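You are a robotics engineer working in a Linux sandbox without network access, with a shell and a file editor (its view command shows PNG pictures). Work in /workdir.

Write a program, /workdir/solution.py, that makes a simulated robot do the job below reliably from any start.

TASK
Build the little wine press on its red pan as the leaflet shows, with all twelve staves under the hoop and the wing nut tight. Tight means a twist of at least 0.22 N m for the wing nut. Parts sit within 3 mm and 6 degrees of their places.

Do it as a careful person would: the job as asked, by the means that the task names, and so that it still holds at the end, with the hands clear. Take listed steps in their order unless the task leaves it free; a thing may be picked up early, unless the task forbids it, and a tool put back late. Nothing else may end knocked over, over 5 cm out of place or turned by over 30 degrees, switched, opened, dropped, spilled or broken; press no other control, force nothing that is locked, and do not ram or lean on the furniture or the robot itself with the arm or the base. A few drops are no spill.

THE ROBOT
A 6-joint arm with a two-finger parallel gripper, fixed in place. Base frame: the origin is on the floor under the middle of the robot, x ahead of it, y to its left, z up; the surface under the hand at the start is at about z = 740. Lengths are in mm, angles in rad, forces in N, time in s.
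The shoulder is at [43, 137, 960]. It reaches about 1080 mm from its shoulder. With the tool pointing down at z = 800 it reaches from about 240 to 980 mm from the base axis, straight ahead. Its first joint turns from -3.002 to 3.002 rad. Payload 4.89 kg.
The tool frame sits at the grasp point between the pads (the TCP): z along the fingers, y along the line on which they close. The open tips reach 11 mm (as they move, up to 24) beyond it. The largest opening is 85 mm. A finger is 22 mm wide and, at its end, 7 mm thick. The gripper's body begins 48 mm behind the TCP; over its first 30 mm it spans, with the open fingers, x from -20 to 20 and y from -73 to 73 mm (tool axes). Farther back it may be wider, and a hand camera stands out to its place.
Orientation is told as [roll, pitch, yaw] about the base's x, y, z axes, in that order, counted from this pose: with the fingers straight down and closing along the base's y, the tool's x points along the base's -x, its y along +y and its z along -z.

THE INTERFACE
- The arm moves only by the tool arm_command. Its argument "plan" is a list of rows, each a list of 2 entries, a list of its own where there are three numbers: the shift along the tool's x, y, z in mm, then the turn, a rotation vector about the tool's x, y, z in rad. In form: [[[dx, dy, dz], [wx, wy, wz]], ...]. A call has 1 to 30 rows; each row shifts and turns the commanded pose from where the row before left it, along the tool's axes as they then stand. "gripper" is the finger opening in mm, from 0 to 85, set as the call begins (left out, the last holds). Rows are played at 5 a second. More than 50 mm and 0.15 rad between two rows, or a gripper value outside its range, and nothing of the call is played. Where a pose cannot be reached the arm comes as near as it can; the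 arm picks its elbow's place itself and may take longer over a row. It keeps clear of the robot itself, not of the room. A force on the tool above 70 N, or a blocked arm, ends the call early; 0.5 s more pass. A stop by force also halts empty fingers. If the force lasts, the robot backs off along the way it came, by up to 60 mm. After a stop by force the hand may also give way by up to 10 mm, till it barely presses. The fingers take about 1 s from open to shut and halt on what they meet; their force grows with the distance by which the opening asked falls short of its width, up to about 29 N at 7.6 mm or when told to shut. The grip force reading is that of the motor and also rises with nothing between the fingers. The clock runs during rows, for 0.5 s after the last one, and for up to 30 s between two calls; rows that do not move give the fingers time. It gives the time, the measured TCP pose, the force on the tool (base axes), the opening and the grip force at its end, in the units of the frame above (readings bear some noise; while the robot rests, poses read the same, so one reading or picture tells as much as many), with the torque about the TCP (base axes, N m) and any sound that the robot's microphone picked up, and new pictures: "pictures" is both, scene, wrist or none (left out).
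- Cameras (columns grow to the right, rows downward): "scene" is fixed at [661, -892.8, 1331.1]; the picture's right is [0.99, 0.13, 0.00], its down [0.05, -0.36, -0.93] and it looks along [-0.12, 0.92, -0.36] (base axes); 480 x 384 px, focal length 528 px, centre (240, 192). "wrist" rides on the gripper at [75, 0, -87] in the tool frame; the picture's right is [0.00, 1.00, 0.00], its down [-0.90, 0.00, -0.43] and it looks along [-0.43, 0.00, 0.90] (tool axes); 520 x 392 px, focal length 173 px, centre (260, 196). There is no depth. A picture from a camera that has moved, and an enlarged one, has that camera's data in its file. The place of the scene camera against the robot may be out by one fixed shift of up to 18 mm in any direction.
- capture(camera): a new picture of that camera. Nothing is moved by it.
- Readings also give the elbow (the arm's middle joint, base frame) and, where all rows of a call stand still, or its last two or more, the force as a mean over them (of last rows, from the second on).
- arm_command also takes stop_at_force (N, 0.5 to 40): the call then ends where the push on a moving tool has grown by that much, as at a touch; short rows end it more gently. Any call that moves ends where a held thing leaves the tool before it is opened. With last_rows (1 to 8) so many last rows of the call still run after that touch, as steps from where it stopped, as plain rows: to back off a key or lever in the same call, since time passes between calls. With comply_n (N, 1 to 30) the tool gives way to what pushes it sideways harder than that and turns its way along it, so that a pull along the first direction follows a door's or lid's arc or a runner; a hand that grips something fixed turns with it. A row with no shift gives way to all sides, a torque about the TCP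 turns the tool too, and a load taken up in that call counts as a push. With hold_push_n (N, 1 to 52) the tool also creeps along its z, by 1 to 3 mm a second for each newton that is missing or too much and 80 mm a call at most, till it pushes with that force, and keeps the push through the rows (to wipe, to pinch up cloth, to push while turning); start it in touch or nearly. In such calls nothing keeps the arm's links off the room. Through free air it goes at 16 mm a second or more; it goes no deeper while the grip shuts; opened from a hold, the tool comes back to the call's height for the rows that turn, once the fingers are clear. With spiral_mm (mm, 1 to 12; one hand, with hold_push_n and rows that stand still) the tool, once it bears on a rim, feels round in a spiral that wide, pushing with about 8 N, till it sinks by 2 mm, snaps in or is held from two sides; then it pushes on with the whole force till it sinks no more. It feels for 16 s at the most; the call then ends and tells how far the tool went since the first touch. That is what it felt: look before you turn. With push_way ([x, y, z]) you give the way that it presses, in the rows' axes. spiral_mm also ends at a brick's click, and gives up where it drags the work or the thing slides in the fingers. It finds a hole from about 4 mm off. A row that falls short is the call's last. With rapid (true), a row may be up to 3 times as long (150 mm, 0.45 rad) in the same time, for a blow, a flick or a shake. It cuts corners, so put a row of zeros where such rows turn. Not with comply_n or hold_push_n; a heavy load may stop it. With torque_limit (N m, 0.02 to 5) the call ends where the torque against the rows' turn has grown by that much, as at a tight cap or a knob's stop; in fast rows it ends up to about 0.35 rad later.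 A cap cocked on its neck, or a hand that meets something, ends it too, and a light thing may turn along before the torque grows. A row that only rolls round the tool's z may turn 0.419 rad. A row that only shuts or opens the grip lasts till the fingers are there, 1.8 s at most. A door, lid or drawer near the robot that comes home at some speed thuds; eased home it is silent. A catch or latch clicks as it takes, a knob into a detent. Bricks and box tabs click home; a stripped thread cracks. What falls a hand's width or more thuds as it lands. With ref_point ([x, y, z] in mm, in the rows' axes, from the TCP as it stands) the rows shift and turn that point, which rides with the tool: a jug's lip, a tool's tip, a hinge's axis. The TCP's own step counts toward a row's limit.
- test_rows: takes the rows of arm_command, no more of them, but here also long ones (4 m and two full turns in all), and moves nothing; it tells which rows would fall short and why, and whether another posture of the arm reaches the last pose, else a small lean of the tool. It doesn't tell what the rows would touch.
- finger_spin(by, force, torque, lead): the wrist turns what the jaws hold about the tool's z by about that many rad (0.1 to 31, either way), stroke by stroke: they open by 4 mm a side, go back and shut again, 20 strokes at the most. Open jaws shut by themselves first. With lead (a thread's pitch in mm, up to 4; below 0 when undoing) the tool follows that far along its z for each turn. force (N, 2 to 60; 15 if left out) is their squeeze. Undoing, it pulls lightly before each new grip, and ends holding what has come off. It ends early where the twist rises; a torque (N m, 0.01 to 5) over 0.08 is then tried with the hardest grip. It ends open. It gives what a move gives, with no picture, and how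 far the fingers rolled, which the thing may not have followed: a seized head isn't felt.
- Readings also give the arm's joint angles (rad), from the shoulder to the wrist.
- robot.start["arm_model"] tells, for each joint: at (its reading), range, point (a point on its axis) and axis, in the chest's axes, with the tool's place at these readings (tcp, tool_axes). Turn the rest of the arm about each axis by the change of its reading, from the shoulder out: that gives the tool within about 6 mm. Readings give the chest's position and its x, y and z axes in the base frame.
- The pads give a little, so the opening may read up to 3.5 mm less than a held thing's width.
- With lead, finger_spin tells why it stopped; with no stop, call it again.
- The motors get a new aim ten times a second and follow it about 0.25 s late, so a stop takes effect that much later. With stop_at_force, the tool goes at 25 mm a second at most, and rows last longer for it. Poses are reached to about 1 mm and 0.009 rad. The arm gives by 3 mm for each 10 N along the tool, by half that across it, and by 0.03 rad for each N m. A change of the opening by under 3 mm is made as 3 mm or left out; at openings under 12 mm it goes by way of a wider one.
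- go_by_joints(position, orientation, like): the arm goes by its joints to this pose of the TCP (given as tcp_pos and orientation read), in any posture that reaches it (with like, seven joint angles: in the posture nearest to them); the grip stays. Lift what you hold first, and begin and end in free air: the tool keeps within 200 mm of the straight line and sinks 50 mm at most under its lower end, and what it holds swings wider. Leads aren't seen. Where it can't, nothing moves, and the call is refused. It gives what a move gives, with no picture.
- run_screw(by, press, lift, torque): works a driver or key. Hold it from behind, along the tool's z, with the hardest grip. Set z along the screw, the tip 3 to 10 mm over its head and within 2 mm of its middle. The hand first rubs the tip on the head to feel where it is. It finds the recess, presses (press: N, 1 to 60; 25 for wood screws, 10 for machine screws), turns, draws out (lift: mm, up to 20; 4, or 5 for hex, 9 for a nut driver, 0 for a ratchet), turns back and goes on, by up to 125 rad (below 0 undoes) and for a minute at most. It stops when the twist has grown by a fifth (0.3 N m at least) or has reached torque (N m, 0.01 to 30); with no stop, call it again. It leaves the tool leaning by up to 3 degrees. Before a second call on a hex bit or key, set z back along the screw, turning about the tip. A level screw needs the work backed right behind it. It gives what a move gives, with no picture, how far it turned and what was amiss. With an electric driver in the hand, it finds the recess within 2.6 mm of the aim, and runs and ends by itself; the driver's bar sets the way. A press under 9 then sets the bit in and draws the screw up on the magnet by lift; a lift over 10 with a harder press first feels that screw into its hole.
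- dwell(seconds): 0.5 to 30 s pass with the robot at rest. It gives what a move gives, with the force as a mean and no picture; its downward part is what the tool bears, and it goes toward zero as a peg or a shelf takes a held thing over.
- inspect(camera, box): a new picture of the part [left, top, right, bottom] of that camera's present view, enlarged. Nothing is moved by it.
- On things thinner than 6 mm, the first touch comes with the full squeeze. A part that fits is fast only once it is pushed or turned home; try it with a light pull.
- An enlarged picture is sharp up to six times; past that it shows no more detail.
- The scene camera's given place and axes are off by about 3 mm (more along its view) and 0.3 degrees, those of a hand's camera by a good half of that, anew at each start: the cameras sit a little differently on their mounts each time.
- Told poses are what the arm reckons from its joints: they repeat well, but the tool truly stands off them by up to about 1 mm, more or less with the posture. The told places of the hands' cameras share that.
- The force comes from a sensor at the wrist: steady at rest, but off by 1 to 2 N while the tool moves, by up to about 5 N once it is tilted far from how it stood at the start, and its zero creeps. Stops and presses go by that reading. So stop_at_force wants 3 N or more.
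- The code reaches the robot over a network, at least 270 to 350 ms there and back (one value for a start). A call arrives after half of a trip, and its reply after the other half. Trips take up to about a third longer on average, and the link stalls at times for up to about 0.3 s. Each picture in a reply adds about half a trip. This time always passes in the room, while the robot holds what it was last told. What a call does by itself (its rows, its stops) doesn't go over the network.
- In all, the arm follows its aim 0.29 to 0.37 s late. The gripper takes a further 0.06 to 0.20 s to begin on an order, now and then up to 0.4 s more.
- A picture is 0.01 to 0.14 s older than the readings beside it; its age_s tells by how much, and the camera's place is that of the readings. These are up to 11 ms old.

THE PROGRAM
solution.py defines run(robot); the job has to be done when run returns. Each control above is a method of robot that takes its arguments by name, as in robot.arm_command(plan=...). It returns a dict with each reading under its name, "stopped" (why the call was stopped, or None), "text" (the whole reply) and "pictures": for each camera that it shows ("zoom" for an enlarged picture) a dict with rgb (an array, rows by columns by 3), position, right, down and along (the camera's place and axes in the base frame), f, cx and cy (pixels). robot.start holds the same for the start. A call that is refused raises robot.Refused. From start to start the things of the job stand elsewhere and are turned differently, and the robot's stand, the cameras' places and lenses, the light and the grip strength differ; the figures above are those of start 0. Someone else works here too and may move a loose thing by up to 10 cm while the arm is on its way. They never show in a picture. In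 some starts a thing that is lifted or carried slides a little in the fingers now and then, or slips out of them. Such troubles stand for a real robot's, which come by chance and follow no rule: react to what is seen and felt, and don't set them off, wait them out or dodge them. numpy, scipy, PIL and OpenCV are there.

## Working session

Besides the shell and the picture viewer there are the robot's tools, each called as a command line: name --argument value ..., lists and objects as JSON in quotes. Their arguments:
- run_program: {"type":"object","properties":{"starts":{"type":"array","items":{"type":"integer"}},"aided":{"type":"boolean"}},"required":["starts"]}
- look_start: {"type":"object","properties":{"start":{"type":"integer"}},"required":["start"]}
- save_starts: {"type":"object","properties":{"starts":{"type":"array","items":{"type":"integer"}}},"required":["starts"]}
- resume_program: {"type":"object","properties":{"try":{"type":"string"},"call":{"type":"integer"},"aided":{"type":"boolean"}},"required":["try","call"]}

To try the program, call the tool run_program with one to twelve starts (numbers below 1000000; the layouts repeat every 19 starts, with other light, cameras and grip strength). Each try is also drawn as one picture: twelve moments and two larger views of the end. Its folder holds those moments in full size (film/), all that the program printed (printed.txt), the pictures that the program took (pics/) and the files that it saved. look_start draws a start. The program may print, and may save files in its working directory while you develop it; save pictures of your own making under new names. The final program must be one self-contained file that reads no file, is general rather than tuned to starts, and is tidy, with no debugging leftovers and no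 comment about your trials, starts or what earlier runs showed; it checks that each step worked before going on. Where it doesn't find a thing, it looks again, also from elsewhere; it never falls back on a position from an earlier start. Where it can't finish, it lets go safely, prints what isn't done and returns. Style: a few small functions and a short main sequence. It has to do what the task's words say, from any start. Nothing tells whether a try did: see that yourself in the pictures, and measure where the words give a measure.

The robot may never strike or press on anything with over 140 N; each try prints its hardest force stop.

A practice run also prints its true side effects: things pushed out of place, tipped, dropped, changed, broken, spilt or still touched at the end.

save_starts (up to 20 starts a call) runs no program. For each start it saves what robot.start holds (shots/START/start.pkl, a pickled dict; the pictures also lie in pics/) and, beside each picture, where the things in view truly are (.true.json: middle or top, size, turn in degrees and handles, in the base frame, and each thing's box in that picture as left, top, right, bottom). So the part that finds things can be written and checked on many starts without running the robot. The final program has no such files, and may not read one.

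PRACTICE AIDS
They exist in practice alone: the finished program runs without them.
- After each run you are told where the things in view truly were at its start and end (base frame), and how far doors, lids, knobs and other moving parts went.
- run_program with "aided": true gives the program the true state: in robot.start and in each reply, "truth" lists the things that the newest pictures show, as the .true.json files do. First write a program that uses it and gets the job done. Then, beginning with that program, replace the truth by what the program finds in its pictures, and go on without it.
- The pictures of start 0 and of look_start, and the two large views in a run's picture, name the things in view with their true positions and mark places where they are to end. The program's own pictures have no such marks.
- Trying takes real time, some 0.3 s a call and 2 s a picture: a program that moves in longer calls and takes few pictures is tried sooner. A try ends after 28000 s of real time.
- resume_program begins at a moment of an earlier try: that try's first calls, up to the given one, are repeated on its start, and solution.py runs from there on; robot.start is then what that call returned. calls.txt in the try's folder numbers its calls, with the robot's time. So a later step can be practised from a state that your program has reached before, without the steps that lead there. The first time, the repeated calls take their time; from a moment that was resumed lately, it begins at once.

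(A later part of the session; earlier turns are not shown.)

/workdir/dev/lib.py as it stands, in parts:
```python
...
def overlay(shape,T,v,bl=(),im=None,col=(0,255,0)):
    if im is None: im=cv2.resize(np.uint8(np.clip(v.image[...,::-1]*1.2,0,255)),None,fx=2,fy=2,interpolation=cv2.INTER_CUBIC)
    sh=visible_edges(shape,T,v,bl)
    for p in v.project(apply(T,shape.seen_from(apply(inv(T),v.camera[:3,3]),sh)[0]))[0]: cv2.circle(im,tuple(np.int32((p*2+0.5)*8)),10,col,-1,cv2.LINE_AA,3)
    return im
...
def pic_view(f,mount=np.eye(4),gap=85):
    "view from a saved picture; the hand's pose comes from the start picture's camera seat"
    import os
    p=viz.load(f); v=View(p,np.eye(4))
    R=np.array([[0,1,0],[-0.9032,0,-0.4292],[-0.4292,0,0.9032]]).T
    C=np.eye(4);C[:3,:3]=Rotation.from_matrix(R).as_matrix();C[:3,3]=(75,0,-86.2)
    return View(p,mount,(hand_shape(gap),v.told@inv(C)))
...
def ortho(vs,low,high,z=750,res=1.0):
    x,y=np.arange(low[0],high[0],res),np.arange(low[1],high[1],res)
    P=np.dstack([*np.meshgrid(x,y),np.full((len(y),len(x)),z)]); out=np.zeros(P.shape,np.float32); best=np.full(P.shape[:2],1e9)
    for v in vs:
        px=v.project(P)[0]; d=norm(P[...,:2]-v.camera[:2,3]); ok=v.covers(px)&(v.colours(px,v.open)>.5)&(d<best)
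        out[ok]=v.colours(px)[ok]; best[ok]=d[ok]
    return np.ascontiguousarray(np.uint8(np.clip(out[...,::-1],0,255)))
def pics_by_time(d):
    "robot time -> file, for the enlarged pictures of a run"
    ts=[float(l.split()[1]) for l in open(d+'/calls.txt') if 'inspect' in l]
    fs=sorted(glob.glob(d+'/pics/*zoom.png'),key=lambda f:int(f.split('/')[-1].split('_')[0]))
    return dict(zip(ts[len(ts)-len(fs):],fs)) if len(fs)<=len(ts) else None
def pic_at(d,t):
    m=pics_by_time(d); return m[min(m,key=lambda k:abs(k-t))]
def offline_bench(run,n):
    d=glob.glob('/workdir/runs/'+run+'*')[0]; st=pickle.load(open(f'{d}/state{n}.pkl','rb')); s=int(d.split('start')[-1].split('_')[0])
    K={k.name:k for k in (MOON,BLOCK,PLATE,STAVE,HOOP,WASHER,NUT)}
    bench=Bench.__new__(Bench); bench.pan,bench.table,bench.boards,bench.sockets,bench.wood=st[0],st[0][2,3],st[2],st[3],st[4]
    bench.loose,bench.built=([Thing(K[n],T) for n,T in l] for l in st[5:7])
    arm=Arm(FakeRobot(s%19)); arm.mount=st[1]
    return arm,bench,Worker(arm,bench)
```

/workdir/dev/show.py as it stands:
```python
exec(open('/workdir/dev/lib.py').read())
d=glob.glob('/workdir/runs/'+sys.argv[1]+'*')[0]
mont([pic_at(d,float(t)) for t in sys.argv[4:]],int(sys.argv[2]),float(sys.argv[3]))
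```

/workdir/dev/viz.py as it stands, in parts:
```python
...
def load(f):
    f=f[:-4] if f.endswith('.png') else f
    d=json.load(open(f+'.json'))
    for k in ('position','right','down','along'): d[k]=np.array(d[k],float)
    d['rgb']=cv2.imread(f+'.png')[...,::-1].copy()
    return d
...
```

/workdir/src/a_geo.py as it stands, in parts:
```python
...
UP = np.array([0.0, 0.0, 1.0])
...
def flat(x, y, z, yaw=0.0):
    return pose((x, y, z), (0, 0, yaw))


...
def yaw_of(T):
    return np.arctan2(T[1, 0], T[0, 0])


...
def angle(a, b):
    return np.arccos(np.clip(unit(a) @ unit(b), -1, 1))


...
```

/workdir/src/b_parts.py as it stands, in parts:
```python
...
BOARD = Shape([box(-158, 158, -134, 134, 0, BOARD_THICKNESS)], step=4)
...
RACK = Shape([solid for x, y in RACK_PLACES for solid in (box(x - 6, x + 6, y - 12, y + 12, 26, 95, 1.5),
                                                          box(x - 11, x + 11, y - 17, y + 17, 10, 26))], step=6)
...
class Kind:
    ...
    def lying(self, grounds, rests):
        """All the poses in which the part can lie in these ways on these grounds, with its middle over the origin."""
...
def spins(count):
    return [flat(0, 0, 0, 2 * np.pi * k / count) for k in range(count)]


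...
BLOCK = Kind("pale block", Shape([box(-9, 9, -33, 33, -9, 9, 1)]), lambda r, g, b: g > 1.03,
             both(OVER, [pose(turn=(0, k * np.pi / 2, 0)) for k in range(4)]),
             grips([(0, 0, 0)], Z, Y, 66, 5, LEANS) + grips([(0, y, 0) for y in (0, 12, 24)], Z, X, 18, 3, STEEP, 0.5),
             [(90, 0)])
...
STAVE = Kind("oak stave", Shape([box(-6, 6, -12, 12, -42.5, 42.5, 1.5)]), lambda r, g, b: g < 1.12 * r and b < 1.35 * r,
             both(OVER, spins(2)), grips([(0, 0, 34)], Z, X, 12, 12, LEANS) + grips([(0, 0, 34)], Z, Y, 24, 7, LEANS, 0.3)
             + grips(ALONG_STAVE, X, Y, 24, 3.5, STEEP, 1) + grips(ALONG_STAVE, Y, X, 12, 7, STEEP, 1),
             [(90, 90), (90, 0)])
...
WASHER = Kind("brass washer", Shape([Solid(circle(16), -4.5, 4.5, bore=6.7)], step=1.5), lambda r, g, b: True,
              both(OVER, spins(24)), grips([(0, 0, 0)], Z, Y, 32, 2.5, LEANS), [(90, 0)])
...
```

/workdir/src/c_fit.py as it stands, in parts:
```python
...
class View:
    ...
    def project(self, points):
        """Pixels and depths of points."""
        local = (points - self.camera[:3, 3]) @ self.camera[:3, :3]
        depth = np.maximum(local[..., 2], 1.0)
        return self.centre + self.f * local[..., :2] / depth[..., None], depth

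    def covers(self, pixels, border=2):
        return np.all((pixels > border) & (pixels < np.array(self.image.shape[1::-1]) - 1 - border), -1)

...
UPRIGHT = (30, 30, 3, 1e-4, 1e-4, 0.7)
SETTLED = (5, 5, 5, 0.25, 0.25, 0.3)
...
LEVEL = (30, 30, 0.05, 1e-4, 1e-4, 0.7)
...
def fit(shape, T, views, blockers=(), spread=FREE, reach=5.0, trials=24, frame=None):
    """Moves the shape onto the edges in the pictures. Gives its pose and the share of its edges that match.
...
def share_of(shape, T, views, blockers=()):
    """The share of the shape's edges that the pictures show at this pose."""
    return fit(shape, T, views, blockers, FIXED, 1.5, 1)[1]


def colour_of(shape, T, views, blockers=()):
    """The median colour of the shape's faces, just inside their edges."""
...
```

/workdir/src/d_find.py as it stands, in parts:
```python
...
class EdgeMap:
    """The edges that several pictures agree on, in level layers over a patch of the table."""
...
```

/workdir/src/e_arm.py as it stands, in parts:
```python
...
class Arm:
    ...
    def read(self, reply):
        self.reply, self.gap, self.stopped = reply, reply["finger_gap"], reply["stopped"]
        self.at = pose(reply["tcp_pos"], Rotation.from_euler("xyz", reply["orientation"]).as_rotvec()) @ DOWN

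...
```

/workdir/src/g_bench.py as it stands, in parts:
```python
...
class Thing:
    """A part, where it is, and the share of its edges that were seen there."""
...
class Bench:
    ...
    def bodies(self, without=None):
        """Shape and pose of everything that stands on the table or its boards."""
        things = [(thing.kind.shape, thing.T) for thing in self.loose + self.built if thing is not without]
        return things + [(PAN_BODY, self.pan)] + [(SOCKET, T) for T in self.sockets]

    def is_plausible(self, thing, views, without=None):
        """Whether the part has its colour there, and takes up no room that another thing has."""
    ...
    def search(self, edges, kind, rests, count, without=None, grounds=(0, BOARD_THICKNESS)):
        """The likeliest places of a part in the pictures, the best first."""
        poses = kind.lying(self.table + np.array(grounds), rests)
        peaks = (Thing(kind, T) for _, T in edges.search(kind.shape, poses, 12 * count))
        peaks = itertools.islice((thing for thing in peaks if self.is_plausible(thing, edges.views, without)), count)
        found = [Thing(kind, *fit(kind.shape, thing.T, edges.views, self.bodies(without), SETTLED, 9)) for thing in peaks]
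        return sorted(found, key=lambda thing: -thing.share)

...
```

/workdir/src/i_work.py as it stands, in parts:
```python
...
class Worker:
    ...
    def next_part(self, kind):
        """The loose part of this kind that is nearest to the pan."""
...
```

resume_program --try "018_start76" --call 313

```text
start 76: the program ran to its end; ended at 1231 s after 221 calls; force stops 0; side effects: none; picture: runs/021_start76/film.png
truly, at the start (base frame, mm): press pan middle [513.0, 454.0, 810.0], turned 129.0 degrees; oak stave middle [276.0, 797.0, 792.0], turned -49.0 degrees; oak stave middle [319.0, 748.0, 792.0], turned -49.0 degrees; oak stave middle [362.0, 699.0, 792.0], turned -49.0 degrees; oak stave middle [404.0, 650.0, 792.0], turned -49.0 degrees; oak stave middle [227.0, 754.0, 792.0], turned -49.0 degrees; oak stave middle [270.0, 705.0, 792.0], turned -49.0 degrees; oak stave middle [313.0, 656.0, 792.0], turned -49.0 degrees; oak stave middle [356.0, 607.0, 792.0], turned -49.0 degrees; oak stave middle [178.0, 711.0, 792.0], turned -49.0 degrees; oak stave middle [221.0, 662.0, 792.0], turned -49.0 degrees; oak stave middle [264.0, 613.0, 792.0], turned -49.0 degrees; oak stave middle [307.0, 564.0, 792.0], turned -49.0 degrees; half-moon board middle [545.0, 165.0, 766.0], turned -41.0 degrees; pale block middle [202.0, 599.0, 759.0], turned -171.0 degrees; half-moon board middle [679.0, 32.0, 766.0], turned 125.0 degrees
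truly, at the end (base frame, mm): press pan middle [512.0, 455.0, 810.0], turned 130.0 degrees; oak stave middle [521.0, 501.0, 817.0], turned 160.0 degrees; oak stave middle [557.0, 424.0, 817.0], turned -110.0 degrees; oak stave middle [479.0, 389.0, 817.0], turned 160.0 degrees; oak stave middle [444.0, 466.0, 817.0], turned -110.0 degrees; oak stave middle [547.0, 483.0, 817.0], turned 130.0 degrees; oak stave middle [539.0, 400.0, 817.0], turned -140.0 degrees; oak stave middle [455.0, 407.0, 817.0], turned 130.0 degrees; oak stave middle [461.0, 492.0, 817.0], turned -140.0 degrees; oak stave middle [490.0, 504.0, 817.0], turned -170.0 degrees; oak stave middle [560.0, 455.0, 817.0], turned -80.0 degrees; oak stave middle [510.0, 387.0, 817.0], turned -170.0 degrees; oak stave middle [441.0, 435.0, 817.0], turned -80.0 degrees; half-moon board middle [480.0, 428.0, 791.0], turned 130.0 degrees; pale block middle [518.0, 424.0, 812.0], turned -51.0 degrees; half-moon board middle [520.0, 462.0, 791.0], turned -50.0 degrees
.03, 58.1), (-0.74, 0.02, 58.1), (-0.58, 0.05, 58.1), (-0.42, 0.0, 58.1), (-0.26, 0.03, 58.1), (-0.11, -0.02, 58.1), (0.05, 0.06, 58.1), (0.21, 0.0, 58.1), (0.36, 0.0, 58.1), (0.52, -0.01, 58.1), (0.68, 0.05, 58.1), (0.84, 0.07, 58.1), (0.99, 0.05, 58.1), (1.15, 0.05, 58.1), (1.3, 0.03, 58.1), (1.47, 0.05, 58.1), (1.62, 0.03, 58.1)]
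1078 slow nut z 111.86 roll 1.62 [5.7, -3.4, 0.1] 0.03 58.1 None None
1081 see 0.76 [-0.8, 0.1, 111.5, 0.3, 0.2, 81.3]
[(-1.37, 0.04, 58.1), (-1.22, -0.02, 58.1), (-1.06, 0.02, 58.1), (-0.9, 0.03, 58.1), (-0.75, -0.03, 58.1), (-0.59, 0.01, 58.1), (-0.43, -0.01, 58.1), (-0.28, 0.05, 58.1), (-0.11, 0.01, 58.1), (0.04, -0.02, 58.1), (0.2, 0.04, 58.1), (0.36, -0.01, 58.1), (0.51, -0.02, 58.1), (0.67, 0.04, 58.1), (0.83, 0.06, 58.1), (0.98, 0.03, 58.1), (1.14, 0.04, 58.1), (1.3, -0.01, 58.1), (1.46, 0.04, 58.1), (1.62, 0.05, 58.1)]
1127 slow nut z 111.66 roll 1.62 [4.9, -2.9, -0.2] 0.05 58.1 None None
1130 see 0.78 [-0.7, 0.1, 110.7, 0.3, 0.2, 81.3]
[(-1.37, 0.05, 58.1), (-1.22, 0.03, 58.1), (-1.06, 0.0, 58.1), (-0.9, 0.02, 58.1), (-0.75, 0.01, 58.1), (-0.59, 0.02, 58.1), (-0.43, 0.04, 58.1), (-0.27, 0.02, 58.1), (-0.12, 0.03, 58.1), (0.04, 0.05, 58.1), (0.2, 0.06, 58.1), (0.36, -0.02, 58.1), (0.51, 0.06, 58.1), (0.67, 0.01, 58.1), (0.83, 0.06, 58.1), (0.98, 0.05, 58.1), (1.14, 0.08, 58.1), (1.3, 0.07, 58.1), (1.45, 0.06, 58.1), (1.61, 0.12, 58.1)]
1176 slow nut z 111.86 roll 1.61 [4.1, -4.4, 0.0] 0.12 58.1 None None
1179 see 0.76 [-0.8, 0.1, 109.8, 0.4, 0.2, 81.0]
[(-1.37, 0.15, 58.1), (-1.22, 0.27, 58.1), (-1.07, 0.39, 58.1), (-0.91, 0.51, 58.3), (-0.75, 0.38, 58.9), (-0.59, 0.27, 58.1), (-0.42, -0.05, 55.9), (-0.25, -0.44, 40.5), (-0.09, -0.44, 26.5), (0.05, -0.04, 24.3), (0.2, 0.28, 24.8), (0.36, 0.25, 25.7), (0.51, 0.2, 25.9), (0.68, 0.08, 25.7), (0.83, -0.03, 24.3), (0.98, 0.32, 24.8), (1.13, 0.52, 25.7), (1.28, 0.71, 25.9), (1.43, 1.03, 26.5), (1.58, 1.29, 27.3)]
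1226 slow nut z 110.16 roll 1.58 [0.7, -1.0, -0.3] 1.29 27.3 None None
time: 1226.3
tcp_pos: [500.5, 445.6, 883.2]
orientation: [-0.005, 0.0, -1.005]
ft_force: [0.7, -1.0, -0.3]
mean force: [1.61, -1.41, -0.16]
moment: [-0.07, -0.16, 1.29]
finger_gap: 27.3
grip_force: 25.8
joint angles: [0.576, 0.454, 0.0, 1.702, 2.152, 1.571, 1.581]
elbow: [212.9, 107.1, 1342.0]
joints allow a turn about the tool's z of: [1.396, -4.538]
chest position: [0.1, -0.2, 959.8]
chest axes: [[1.0, 0.0, 0.0], [0.0, 1.0, 0.0], [0.0, 0.0, 1.0]]
1229 see 0.46 [-0.7, 0.0, 108.9, 0.5, 0.2, 81.4]
```

```bash
cd /workdir && grep -v "^\[(" runs/021_start76/printed.txt | sed -n 16,60p | cut -c1-170; tail -8 runs/021_start76/calls.txt; python3 dev/show.py 021_start76 3 1 850 1179 1229
```

```text
 812 lies 0.95 [-0.3, -0.3, 0.0, 0.0, 0.0, -0.1]
 816 seen wing nut 0.75 [0.0, -0.2, 0.0, -0.0, 0.5, 0.5]
 816 plan True 0.07 width 58 tilts [0, 0]
 819 last 0.81 [0.0, 0.0, 0.1, -0.2, -0.1, -0.4]
 825 grip 58.1 [-0.2, -0.2, -0.4, 0.0, -0.2, -0.0]
 831 held [0.77, 0.78, 0.78] gap 58.1 [-0.1, 0.0, -0.2, -0.0, -0.0, 0.0] [1.2, -0.7, -1.4]
 831 guide 0.77 [0.3, -0.1, 0.4, 0.0, -0.0, 0.1]
 835 down [0.12, -0.04, 0.04] [1.5, -0.4, 1.2] True
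 835 on nut z 121.46 roll -1.58 [1.5, -0.4, 1.2] 0.03 58.1 stopped in row 7: the force on the tool changed by as much as was asked; the commanded pose now lies on the row
 839 turn nut z 120.66 roll 1.57 [4.2, -4.2, 0.6] 0.07 58.1 None None
 841 see 0.78 [-0.6, 0.0, 119.9, -0.1, 0.1, 83.6]
 854 turn nut z 118.46 roll 1.57 [2.2, -3.7, 2.8] 0.03 58.1 None None
 857 see 0.77 [-0.7, 0.0, 118.7, -0.0, 0.3, 83.4]
 870 turn nut z 116.66 roll 1.56 [2.5, -4.6, 3.2] 0.06 58.1 None None
 872 see 0.76 [-0.9, -0.1, 117.7, -0.1, 0.2, 82.7]
 885 turn nut z 115.06 roll 1.58 [2.9, -4.6, 3.2] 0.05 58.1 None None
 888 see 0.79 [-0.8, -0.1, 116.7, -0.1, 0.1, 82.6]
 901 turn nut z 115.46 roll 1.59 [3.5, -4.6, 2.8] 0.04 58.1 None None
 903 see 0.78 [-0.6, -0.0, 116.3, -0.1, -0.1, 81.7]
 916 turn nut z 113.36 roll 1.6 [2.4, -4.8, 3.3] 0.07 58.1 None None
 918 see 0.8 [-1.0, -0.2, 115.1, -0.1, 0.2, 81.6]
 932 turn nut z 113.46 roll 1.6 [3.3, -4.5, 3.0] 0.05 58.1 None None
 934 see 0.76 [-0.9, 0.0, 114.1, -0.1, -0.1, 80.9]
 980 slow nut z 111.46 roll 1.61 [4.9, -3.5, 0.0] 0.03 58.1 None None
 982 see 0.76 [-1.2, -0.0, 112.8, -0.1, 0.3, 81.3]
1029 slow nut z 111.46 roll 1.61 [1.7, -4.9, 0.8] 0.05 58.1 None None
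1031 see 0.76 [-1.0, -0.1, 112.3, 0.1, 0.3, 80.9]
1078 slow nut z 111.86 roll 1.62 [5.7, -3.4, 0.1] 0.03 58.1 None None
1081 see 0.76 [-0.8, 0.1, 111.5, 0.3, 0.2, 81.3]
1127 slow nut z 111.66 roll 1.62 [4.9, -2.9, -0.2] 0.05 58.1 None None
1130 see 0.78 [-0.7, 0.1, 110.7, 0.3, 0.2, 81.3]
1176 slow nut z 111.86 roll 1.61 [4.1, -4.4, 0.0] 0.12 58.1 None None
1179 see 0.76 [-0.8, 0.1, 109.8, 0.4, 0.2, 81.0]
1226 slow nut z 110.16 roll 1.58 [0.7, -1.0, -0.3] 1.29 27.3 None None
time: 1226.3
tcp_pos: [500.5, 445.6, 883.2]
orientation: [-0.005, 0.0, -1.005]
ft_force: [0.7, -1.0, -0.3]
mean force: [1.61, -1.41, -0.16]
moment: [-0.07, -0.16, 1.29]
finger_gap: 27.3
grip_force: 25.8
joint angles: [0.576, 0.454, 0.0, 1.702, 2.152, 1.571, 1.581]
elbow: [212.9, 107.1, 1342.0]
joints allow a turn about the tool's z of: [1.396, -4.538]
527 1218.8 s arm_command
528 1220.7 s arm_command
529 1222.6 s arm_command
530 1224.5 s arm_command
531 1226.3 s arm_command
532 1228.6 s arm_command
533 1228.9 s inspect
534 1230.8 s arm_command
```

View /workdir/tmp/a.png

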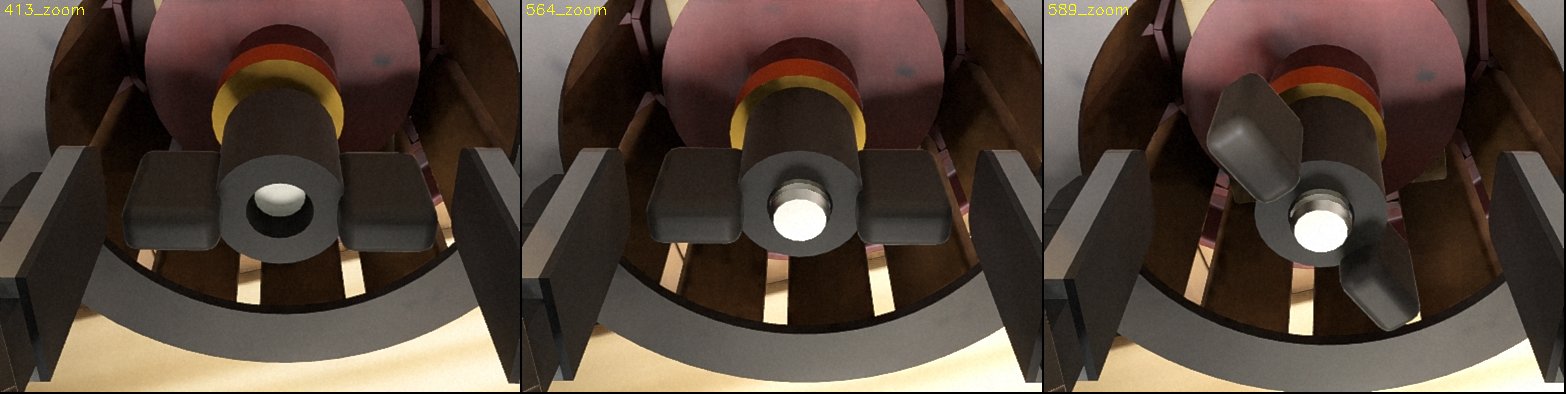

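```bash
cd /workdir
awk '$2>683 && $2<770' runs/018_start39/calls.txt | tr '\n' ';'; grep -n "^ 6[6-9][0-9]\|^ 7[0-6][0-9]" runs/018_start39/printed.txt | cut -c1-260; ls runs/018_start39/*.pkl
```

```text
278 683.3 s arm_command;279 685.2 s arm_command;280 687.2 s arm_command;281 689.9 s arm_command;282 691.5 s arm_command;283 693.5 s arm_command;284 695.5 s arm_command;285 698.0 s arm_command;286 698.5 s inspect;287 703.6 s arm_command;288 704.0 s inspect;289 706.8 s arm_command;290 707.2 s inspect;291 709.9 s arm_command;292 710.2 s inspect;293 713.5 s arm_command;294 713.9 s inspect;295 718.1 s arm_command;296 718.6 s inspect;297 724.1 s arm_command;298 724.5 s inspect;299 725.9 s arm_command;300 728.1 s arm_command;301 730.1 s arm_command;302 732.1 s arm_command;303 737.7 s arm_command;304 738.1 s inspect;305 739.5 s arm_command;306 745.4 s arm_command;307 747.4 s arm_command;308 749.4 s arm_command;309 749.8 s inspect;310 754.2 s arm_command;311 754.6 s inspect;312 757.8 s arm_command;313 758.1 s inspect;314 760.9 s arm_command;315 761.3 s inspect;316 763.9 s arm_command;317 764.3 s inspect;318 767.4 s arm_command;319 767.8 s inspect;137: 666 down [-0.02, -0.65, -1.52] [-0.8, -0.1, -0.2] True
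138: 670 lies 0.85 [-0.1, -0.2, -0.0, -0.0, -0.0, 0.2]
139: 676 seen oak stave 0.86 [1.8, -0.2, -0.1, -0.6, 0.3, 3.2]
140: 676 plan True 0.3 width 12 tilts [0, 0]
141: 679 last 0.66 [-0.4, 0.0, -2.1, -0.2, -0.3, 0.2]
142: 685 grip 12.0 [0.5, 0.2, -0.1, 0.2, 0.0, -0.0]
144: 698 seen oak stave 0.08 [3.3, -3.0, -0.0, 0.3, -0.7, 7.5]
145: 714 candidates [(0.63, [621.0, -497.0, 791.0]), (0.57, [587.0, -578.0, 758.0]), (0.54, [624.0, -591.0, 746.0]), (0.54, [473.0, -616.0, 742.0])]
146: 718 seen oak stave 0.64 [0.0, 0.0, 0.1, 0.1, -0.2, -0.3]
147: 718 plan True 0.31 width 12 tilts [1, 0]
148: 724 last 0.78 [-0.3, 1.1, -1.0, 0.7, 0.5, -0.1]
149: 730 grip 12.0 [-0.5, -0.0, 0.1, 0.3, 0.3, 0.2]
150: 738 held [0.57, 0.67] gap 12.0 [-0.1, 0.1, -2.8, -0.2, -0.1, 0.0] [-0.5, -0.1, -0.5]
151: 738 guide 0.8 [0.2, 0.2, -0.1, 0.0, -0.0, -0.1]
152: 745 down [-0.46, -0.33, 1.58] [-0.8, -0.2, 0.0] True
153: 749 lies 0.86 [-0.0, 0.3, -0.0, -0.0, -0.0, -0.0]
154: 754 seen oak stave 0.26 [0.5, -1.4, -0.0, 0.8, 1.8, -11.1]
155: 767 candidates [(0.52, [400.0, -804.0, 762.0]), (0.46, [422.0, -783.0, 758.0]), (0.45, [452.0, -829.0, 758.0]), (0.45, [523.0, -790.0, 749.0])]
runs/018_start39/state0.pkl
runs/018_start39/state1.pkl
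runs/018_start39/state10.pkl
runs/018_start39/state11.pkl
runs/018_start39/state12.pkl
runs/018_start39/state13.pkl
runs/018_start39/state14.pkl
runs/018_start39/state15.pkl
runs/018_start39/state16.pkl
runs/018_start39/state2.pkl
runs/018_start39/state3.pkl
runs/018_start39/state4.pkl
runs/018_start39/state5.pkl
runs/018_start39/state6.pkl
runs/018_start39/state7.pkl
runs/018_start39/state8.pkl
runs/018_start39/state9.pkl
```

```bash
cd /workdir && head -14 runs/018_start39/printed.txt | cut -c1-400; cat dev/t_survey.py; python3 dev/show.py 018_start39 3 1 698.5 704 707.2 710.2 713.9 718.6
```

```text
pan? [ 377. -552.  741.] 0.89
pan [ 379.72 -551.77  738.89] 0.84 [0.08 0.42 0.42]
board [ 580. -307.  739.] 0.51
board [ 200. -797.  739.] 0.49
racks [0.09, 0.11, 0.12, 0.07]
racked [0.09, 0.06, 0.11, 0.12, 0.16, 0.1, 0.07, 0.14, 0.2, 0.14, 0.17, 0.15]
hoop [(0.68, [0.6, 0.67, 0.82], True)]
half-moon board [(0.63, [0.6, 0.55, 0.57], True), (0.59, [0.67, 0.64, 0.71], True), (0.28, [0.78, 0.7, 0.51], False)]
red plate [(0.67, [0.64, 0.44, 0.47], True), (0.31, [0.63, 0.5, 0.59], False)]
wing nut [(0.5, [0.46, 0.49, 0.56], True), (0.37, [0.91, 0.94, 1.1], False)]
brass washer [(0.51, [1.09, 1.31, 1.8], True), (0.4, [0.96, 1.0, 1.17], False)]
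pale block [(0.84, [1.15, 1.36, 1.67], True), (0.74, [1.17, 1.34, 1.58], True), (0.6, [1.2, 1.42, 1.95], False)]
oak stave [(0.68, [1.02, 1.0, 0.96], True), (0.65, [1.02, 1.01, 0.97], True), (0.64, [0.97, 0.92, 0.9], True), (0.61, [1.01, 0.98, 0.98], True), (0.61, [0.85, 0.76, 0.66], True), (0.61, [0.74, 0.67, 0.57], True), (0.58, [0.72, 0.68, 0.62], True), (0.56, [0.77, 0.61, 0.47], True), (0.56, [1.01, 1.04, 1.25], True), (0.54, [0.58, 0.48, 0.26], True), (0.53, [0.62, 0.52, 0.4], True), (0.52, [0.62, 0.49
 104 seen half-moon board 0.86 [0.1, 0.2, -1.2, 0.1, 0.2, -0.4]
exec(open('/workdir/dev/lib.py').read())
for d in sys.argv[1:]:
    d=glob.glob('/workdir/runs/'+d+'*')[0]; print(d); t0=time.time()
    if glob.glob(d+'/state0.pkl'):
        arm,b,w=offline_bench(d.split('/')[-1],0); m=pics_by_time(d); fs=[m[k] for k in sorted(m)]
        fs=[f for f in fs if abs(viz.load(f)['f']-300)<45][:9]; pan=b.pan; views=[pic_view(f,arm.mount) for f in fs]
    else:
        pan,views,wide=survey_data(d)
    bench=Bench(pan); ring=apply(pan,at_height(circle(135,60),0))
    bench.wood=np.median([c for v in views for c in v.colours(v.project(ring)[0][None])[0][v.shows(ring)]],0)
    bench.find_boards(views); bench.find_parts(views,False); print(len(views),round(time.time()-t0))
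    print([(colour_of(STAVE.shape,t.T,views,bench.bodies(t))/bench.wood).round(2).tolist() for t in bench.loose[:3]])
    print([(t.kind.name[:6],t.middle.round().astype(int).tolist(),round(np.degrees(angle(t.T[:3,2],UP)))) for t in bench.loose if t.kind is not STAVE])
```

View /workdir/tmp/a.png

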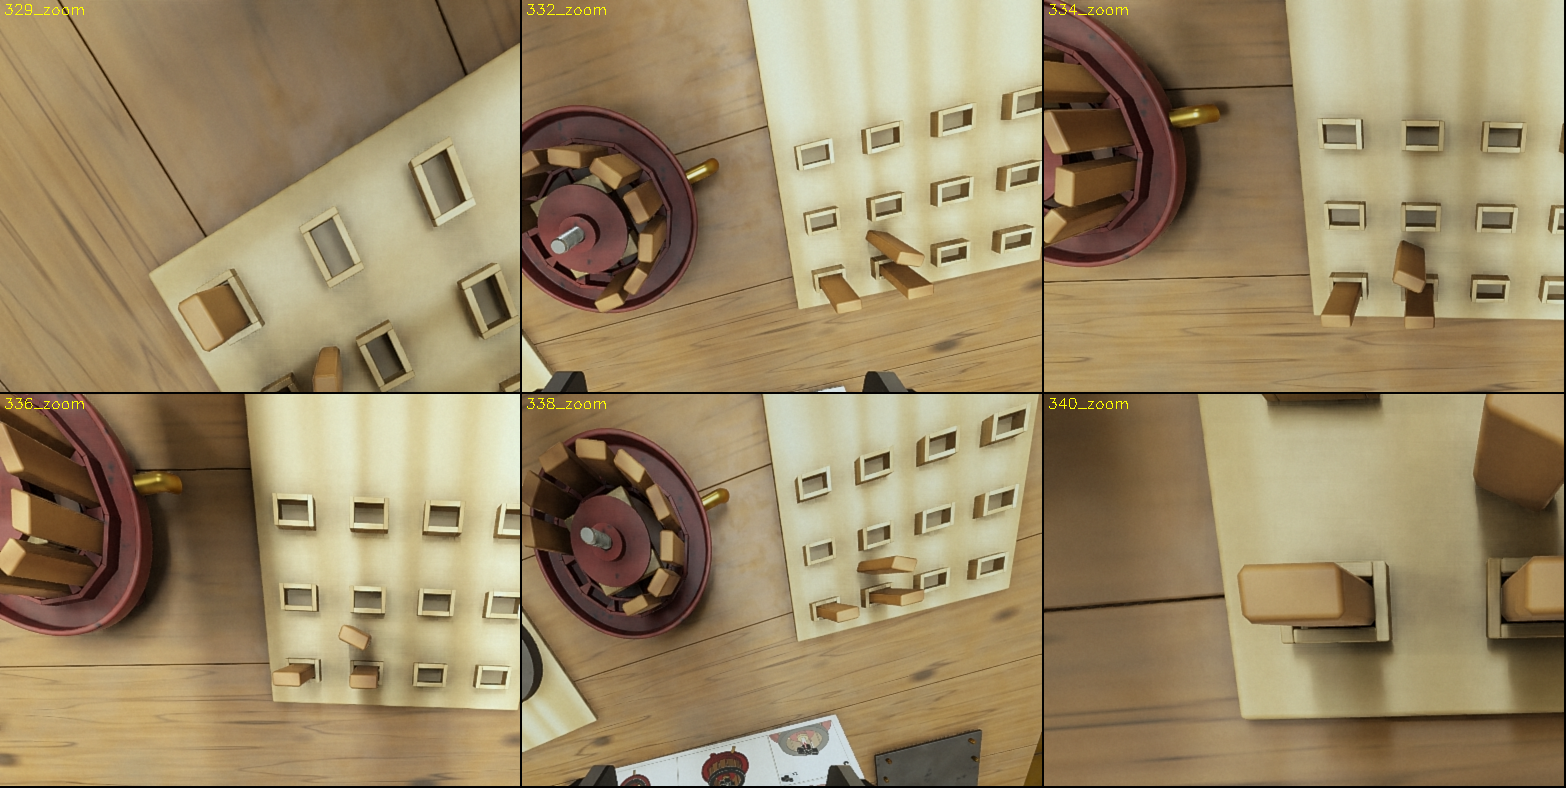

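```bash
cd /workdir && cat >> dev/lib.py <<'E'
def run_views(run,ts,arm,gap=85):
    d=glob.glob('/workdir/runs/'+run+'*')[0]; return [pic_view(pic_at(d,t),arm.mount,gap) for t in ts]
def survey_views(run,arm,first=0,n=9):
    d=glob.glob('/workdir/runs/'+run+'*')[0]; m=pics_by_time(d); fs=[m[k] for k in sorted(m) if k>first]
    return [pic_view(f,arm.mount) for f in [f for f in fs if abs(viz.load(f)['f']-arm.f*520/300)<25][:n]]
E
cat > tmp/b1.py <<'E'
exec(open('/workdir/dev/lib.py').read())
arm,bench,w=offline_bench('018_start39',0)
views=survey_views('018_start39',arm,25); print(len(views))
t0=time.time()
edges = EdgeMap(views, bench.pan[:2, 3] - 650, bench.pan[:2, 3] + 650, 4)
poses = [flat(0, 0, bench.table, yaw) for yaw in np.arange(0, np.pi, 0.03)]
c=edges.search(BOARD, poses, 12); print(time.time()-t0)
for s,T in c:
    T2,sh=fit(BOARD,T,views,(),LEVEL,8)
    print(round(s,2),T2[:2,3].round(),round(np.degrees(yaw_of(T2))),round(sh,2),[round(fit(RACK,T2@q,views,(),LEVEL,8)[1],2) for q in spins(2)])
print(time.time()-t0)
im=ortho(views,bench.pan[:2,3]-600,bench.pan[:2,3]+600,749); cv2.imwrite('tmp/a.png',im)
E
python3 tmp/b1.py
```

```text
9
1.187171459197998
0.65 [ 200. -797.] 142 0.49 [np.float64(0.12), np.float64(0.07)]
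0.64 [ 610. -340.] 132 0.51 [np.float64(0.14), np.float64(0.52)]
0.48 [ 580. -307.] 132 0.51 [np.float64(0.09), np.float64(0.11)]
0.47 [ 218. -812.] 142 0.41 [np.float64(0.1), np.float64(0.08)]
0.44 [ 386. -498.] 135 0.29 [np.float64(0.11), np.float64(0.12)]
0.42 [ 125. -894.] 143 0.22 [np.float64(0.12), np.float64(0.1)]
0.41 [ 328. -555.] 135 0.31 [np.float64(0.11), np.float64(0.12)]
0.38 [ 390. -528.] 45 0.24 [np.float64(0.11), np.float64(0.11)]
0.38 [ 252. -838.] 142 0.32 [np.float64(0.08), np.float64(0.08)]
0.38 [ 619. -893.] 40 0.36 [np.float64(0.13), np.float64(0.16)]
0.37 [ 701. -258.] 128 0.23 [np.float64(0.12), np.float64(0.2)]
0.35 [ 554. -278.] 132 0.41 [np.float64(0.07), np.float64(0.19)]
9.452220916748047
```

View /workdir/tmp/a.png

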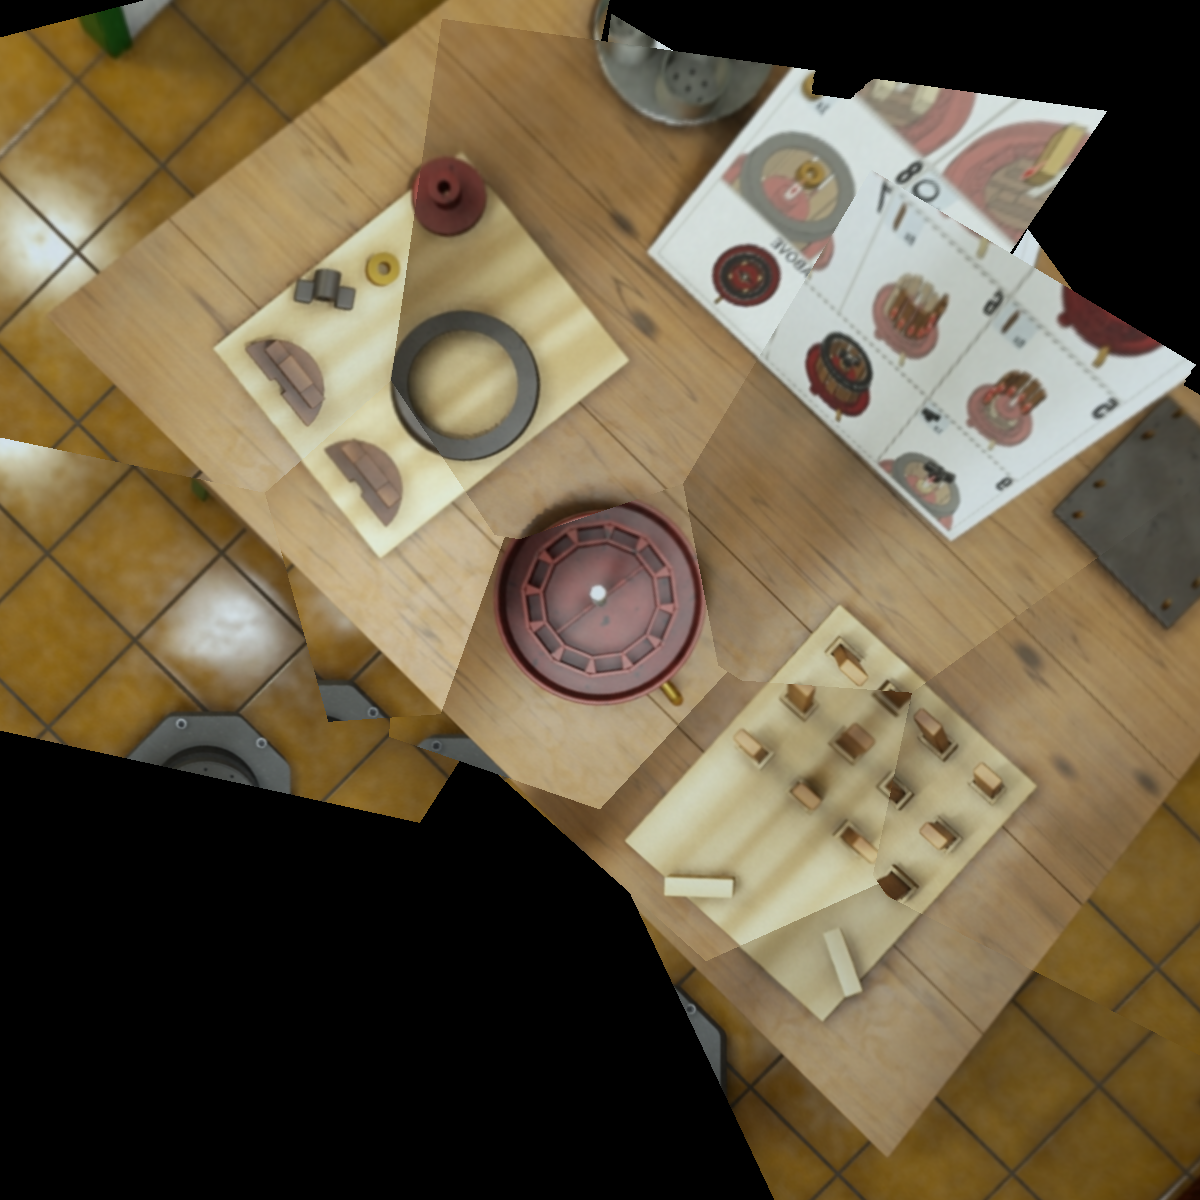

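```bash
cd /workdir && ls runs/012_start26 runs/012_start26/film runs/012_start26/pics | head -40; grep -n "slipp\|candid\|left" runs/01[456]_start57/printed.txt | cut -c1-250; ls runs/016_start57/*.pkl runs/014_start57/*.pkl | tail -3; grep inspect runs/016_start57/calls.txt | tail -22 | tr '\n' ';'
```

```text
runs/012_start26:
calls.txt
film
film.png
pan.pkl
pics
printed.txt
solution.py

runs/012_start26/film:
00_0s.png
01_6s.png
02_12s.png
03_17s.png
04_26s.png
05_32s.png
06_46s.png
07_52s.png
08_59s.png
09_66s.png
10_72s.png
11_76s.png

runs/012_start26/pics:
000_scene.json
000_scene.png
000_wrist.json
000_wrist.png
001_zoom.json
001_zoom.png
002_zoom.json
002_zoom.png
006_zoom.json
006_zoom.png
009_zoom.json
009_zoom.png
011_zoom.json
011_zoom.png
014_zoom.json
014_zoom.png
runs/014_start57/printed.txt:234:<run_path>.Mishap: stopped in row 9: the held thing left the tool; the commanded pose is now the measured one
runs/015_start57/printed.txt:1: 945 candidates [(0.8, [354.0, 799.0, 750.0]), (0.6, [513.0, 673.0, 755.0]), (0.56, [490.0, 886.0, 753.0]), (0.55, [417.0, 834.0, 731.0])]
runs/016_start57/printed.txt:2: 951 candidates [(0.82, [281.0, 546.0, 756.0]), (0.74, [585.0, 773.0, 764.0]), (0.61, [415.0, 837.0, 730.0]), (0.56, [394.0, 849.0, 746.0])]
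runs/014_start57/state7.pkl
runs/014_start57/state8.pkl
runs/014_start57/state9.pkl
379 870.0 s inspect;381 874.2 s inspect;386 882.5 s inspect;389 891.2 s inspect;392 897.1 s inspect;397 906.2 s inspect;399 913.1 s inspect;401 916.2 s inspect;403 920.0 s inspect;408 928.1 s inspect;412 936.9 s inspect;414 941.4 s inspect;416 944.8 s inspect;418 948.1 s inspect;420 951.9 s inspect;422 957.4 s inspect;424 964.8 s inspect;430 979.3 s inspect;437 1012.2 s inspect;439 1016.2 s inspect;446 1032.7 s inspect;451 1044.7 s inspect;ls: cannot access 'runs/016_start57/*.pkl': No such file or directory
```

```bash
cd /workdir && cat > tmp/f1.py <<'E'
exec(open('/workdir/dev/lib.py').read())
arm,bench,w=offline_bench('018_start39',14)
print([(t.kind.name[:6],t.middle.round().tolist()) for t in bench.loose])
old=survey_views('018_start39',arm,25)
bench.find_boards=None
views=run_views('018_start39',(704,707.2,710.2,713.9),arm)
thing=w.next_part(STAVE); print(thing.middle)
middle=np.array([640,-470,739.])
edges = EdgeMap(views, middle[:2] - 240, middle[:2] + 240, 2)
for rest in STAVE.rests:
    t0=time.time()
    poses=STAVE.lying(bench.table+np.array([0,10]),[rest])
    for s,T in edges.search(STAVE.shape,poses,8):
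        th=Thing(STAVE,T); ok=bench.is_plausible(th,views,thing)
        T2,sh=fit(STAVE.shape,T,views,bench.bodies(thing),SETTLED,9); t2=Thing(STAVE,T2)
        print(round(s,2),th.middle.round(),ok,'->',t2.middle.round(),round(sh,2),bench.is_plausible(t2,views,thing),'old',round(share_of(STAVE.shape,T2,old),2),(colour_of(STAVE.shape,T2,views,bench.bodies(thing))/bench.wood).round(2))
    print(time.time()-t0)
E
python3 tmp/f1.py
```

```text
[('hoop', [244.0, -767.0, 757.0]), ('wing n', [102.0, -859.0, 762.0]), ('brass ', [709.0, -969.0, 739.0]), ('oak st', [766.0, -367.0, 789.0]), ('oak st', [509.0, -993.0, 788.0]), ('oak st', [824.0, 60.0, 792.0])]
[ 765.62342007 -366.60060826  789.45079165]
0.5 [ 620. -498.  791.] True -> [ 621. -497.  791.] 0.64 True old 0.42 [1.15 1.15 1.14]
0.42 [ 670. -454.  791.] True -> [ 669. -454.  791.] 0.61 True old 0.47 [0.94 0.88 0.83]
0.4 [ 640. -434.  791.] True -> [ 640. -434.  791.] 0.67 True old 0.09 [0.96 0.91 0.86]
0.35 [ 418. -596.  781.] False -> [ 420. -595.  782.] 0.5 False old 0.2 [0.69 0.53 0.54]
0.32 [ 746. -374.  791.] True -> [ 745. -376.  787.] 0.28 True old 0.16 [1.06 1.13 1.17]
0.32 [ 432. -650.  781.] True -> [ 427. -649.  784.] 0.17 True old 0.16 [0.96 0.91 0.86]
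0.3 [ 664. -580.  781.] True -> [ 664. -576.  779.] 0.13 True old 0.09 [0.99 0.97 0.94]
0.3 [ 708. -334.  791.] True -> [ 708. -332.  792.] 0.23 True old 0.14 [1.06 1.15 1.24]
1.0304367542266846
0.51 [ 786. -520.  745.] True -> [ 792. -521.  738.] 0.44 True old 0.34 [0.97 0.93 0.88]
0.5 [ 818. -490.  745.] True -> [ 824. -488.  749.] 0.47 True old 0.4 [0.94 0.91 0.87]
0.49 [ 472. -614.  745.] True -> [ 473. -616.  742.] 0.52 True old 0.31 [0.89 0.85 0.85]
0.48 [ 620. -588.  745.] True -> [ 624. -591.  746.] 0.54 True old 0.3 [0.98 0.94 0.91]
0.47 [ 806. -502.  745.] True -> [ 812. -505.  745.] 0.52 True old 0.32 [0.95 0.92 0.86]
0.46 [ 520. -326.  745.] False -> [ 522. -326.  745.] 0.12 False old 0.17 [1.25 1.44 1.7 ]
0.45 [ 448. -672.  745.] True -> [ 447. -678.  738.] 0.51 True old 0.31 [1.01 0.99 0.96]
0.45 [ 616. -560.  745.] True -> [ 618. -562.  749.] 0.48 True old 0.29 [0.96 0.91 0.88]
1.2443914413452148
0.52 [ 842. -602.  751.] True -> [ 845. -598.  752.] 0.49 True old 0.31 [0.83 0.75 0.66]
0.51 [ 852. -470.  751.] True -> [ 847. -463.  754.] 0.49 True old 0.26 [1.   0.96 0.89]
0.51 [ 474. -550.  751.] False -> [ 466. -550.  743.] 0.2 False old 0.27 [0.5  0.41 0.46]
0.5 [ 842. -480.  751.] True -> [ 837. -474.  752.] 0.5 True old 0.31 [0.99 0.96 0.88]
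0.5 [ 474. -532.  751.] False -> [ 466. -532.  748.] 0.26 False old 0.17 [0.55 0.48 0.5 ]
0.49 [ 478. -578.  751.] True -> [ 472. -577.  749.] 0.23 False old 0.3 [0.65 0.61 0.63]
0.49 [ 528. -320.  761.] False -> [ 530. -325.  763.] 0.14 False old 0.09 [1.19 1.37 1.57]
0.48 [ 582. -582.  761.] True -> [ 587. -578.  758.] 0.57 True old 0.27 [0.98 0.94 0.91]
1.0961816310882568
```

```bash
cd /workdir && cat > tmp/f2.py <<'E'
exec(open('/workdir/dev/lib.py').read())
arm,bench,w=offline_bench('018_start39',0)
views=survey_views('018_start39',arm,25)
bench.loose=[t for t in bench.loose if t.kind not in (WASHER,STAVE,BLOCK)]
edges = EdgeMap(views, bench.pan[:2, 3] - 650, bench.pan[:2, 3] + 650, 2)
poses=WASHER.lying(bench.table+np.array([0,10]),WASHER.rests[:1])
for s,T in edges.search(WASHER.shape,poses,10):
    th=Thing(WASHER,T); ok=bench.is_plausible(th,views)
    T2,sh=fit(WASHER.shape,T,views,bench.bodies(),SETTLED,9); t2=Thing(WASHER,T2)
    print(round(s,2),th.middle.round(),ok,'->',t2.middle.round(),round(sh,2),round(np.degrees(angle(T2[:3,2],UP))),(colour_of(WASHER.shape,T2,views,bench.bodies())/bench.wood).round(2), [round(fit(WASHER.shape,T,views,bench.bodies(),sp,r)[1],2) for sp,r in ((UPRIGHT,4),(SETTLED,4))])
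T=flat(162,-884,753.5); T,sh=fit(WASHER.shape,T,views,(),UPRIGHT,9); print(T[:3,3],sh)
ims=[]
for v in views:
    p=v.project(T[:3,3][None])[0]
    if v.covers(p,20)[0]:
        im=overlay(WASHER.shape,T,v); x,y=np.int32(p[0]*2); ims.append(cv2.resize(np.pad(im,((60,60),(60,60),(0,0)))[y:y+120,x:x+120],None,fx=3,fy=3)); print(round(share_of(WASHER.shape,T,[v]),2))
cv2.imwrite('tmp/a.png',np.hstack(ims))
E
python3 tmp/f2.py
```

```text
0.68 [ 160. -880.  753.] False -> [ 159. -880.  753.] 0.63 2 [0.88 0.82 0.43] [np.float64(0.63), np.float64(0.62)]
0.38 [ 226. -962.  753.] False -> [ 227. -958.  758.] 0.47 14 [0.61 0.35 0.42] [np.float64(0.43), np.float64(0.48)]
0.38 [ 698. -960.  753.] True -> [ 700. -963.  748.] 0.48 8 [1.09 1.32 1.81] [np.float64(0.41), np.float64(0.48)]
0.38 [ 706. -966.  743.] True -> [ 709. -969.  739.] 0.51 7 [1.09 1.31 1.8 ] [np.float64(0.46), np.float64(0.51)]
0.35 [  408. -1102.   743.] True -> [  407. -1113.   739.] 0.38 27 [0.66 0.78 0.98] [np.float64(0.34), np.float64(0.35)]
0.34 [ 236. -962.  753.] False -> [ 236. -962.  749.] 0.41 6 [0.22 0.13 0.12] [np.float64(0.39), np.float64(0.41)]
0.3 [  12. -538.  753.] True -> [  10. -538.  744.] 0.19 5 [0.8  0.68 0.4 ] [np.float64(0.16), np.float64(0.21)]
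0.3 [ 600. -950.  743.] True -> [ 598. -950.  750.] 0.4 31 [0.96 1.   1.17] [np.float64(0.35), np.float64(0.4)]
0.3 [ 152. -852.  743.] True -> [ 152. -853.  742.] 0.17 19 [1.19 1.33 1.47] [np.float64(0.11), np.float64(0.16)]
0.29 [ 948. -546.  743.] True -> [ 945. -542.  745.] 0.33 17 [0.46 0.5  0.6 ] [np.float64(0.29), np.float64(0.33)]
[ 159.46890486 -880.46000387  752.9256889 ] 0.5986102976367887
0.4
0.68
0.71
0.56
```

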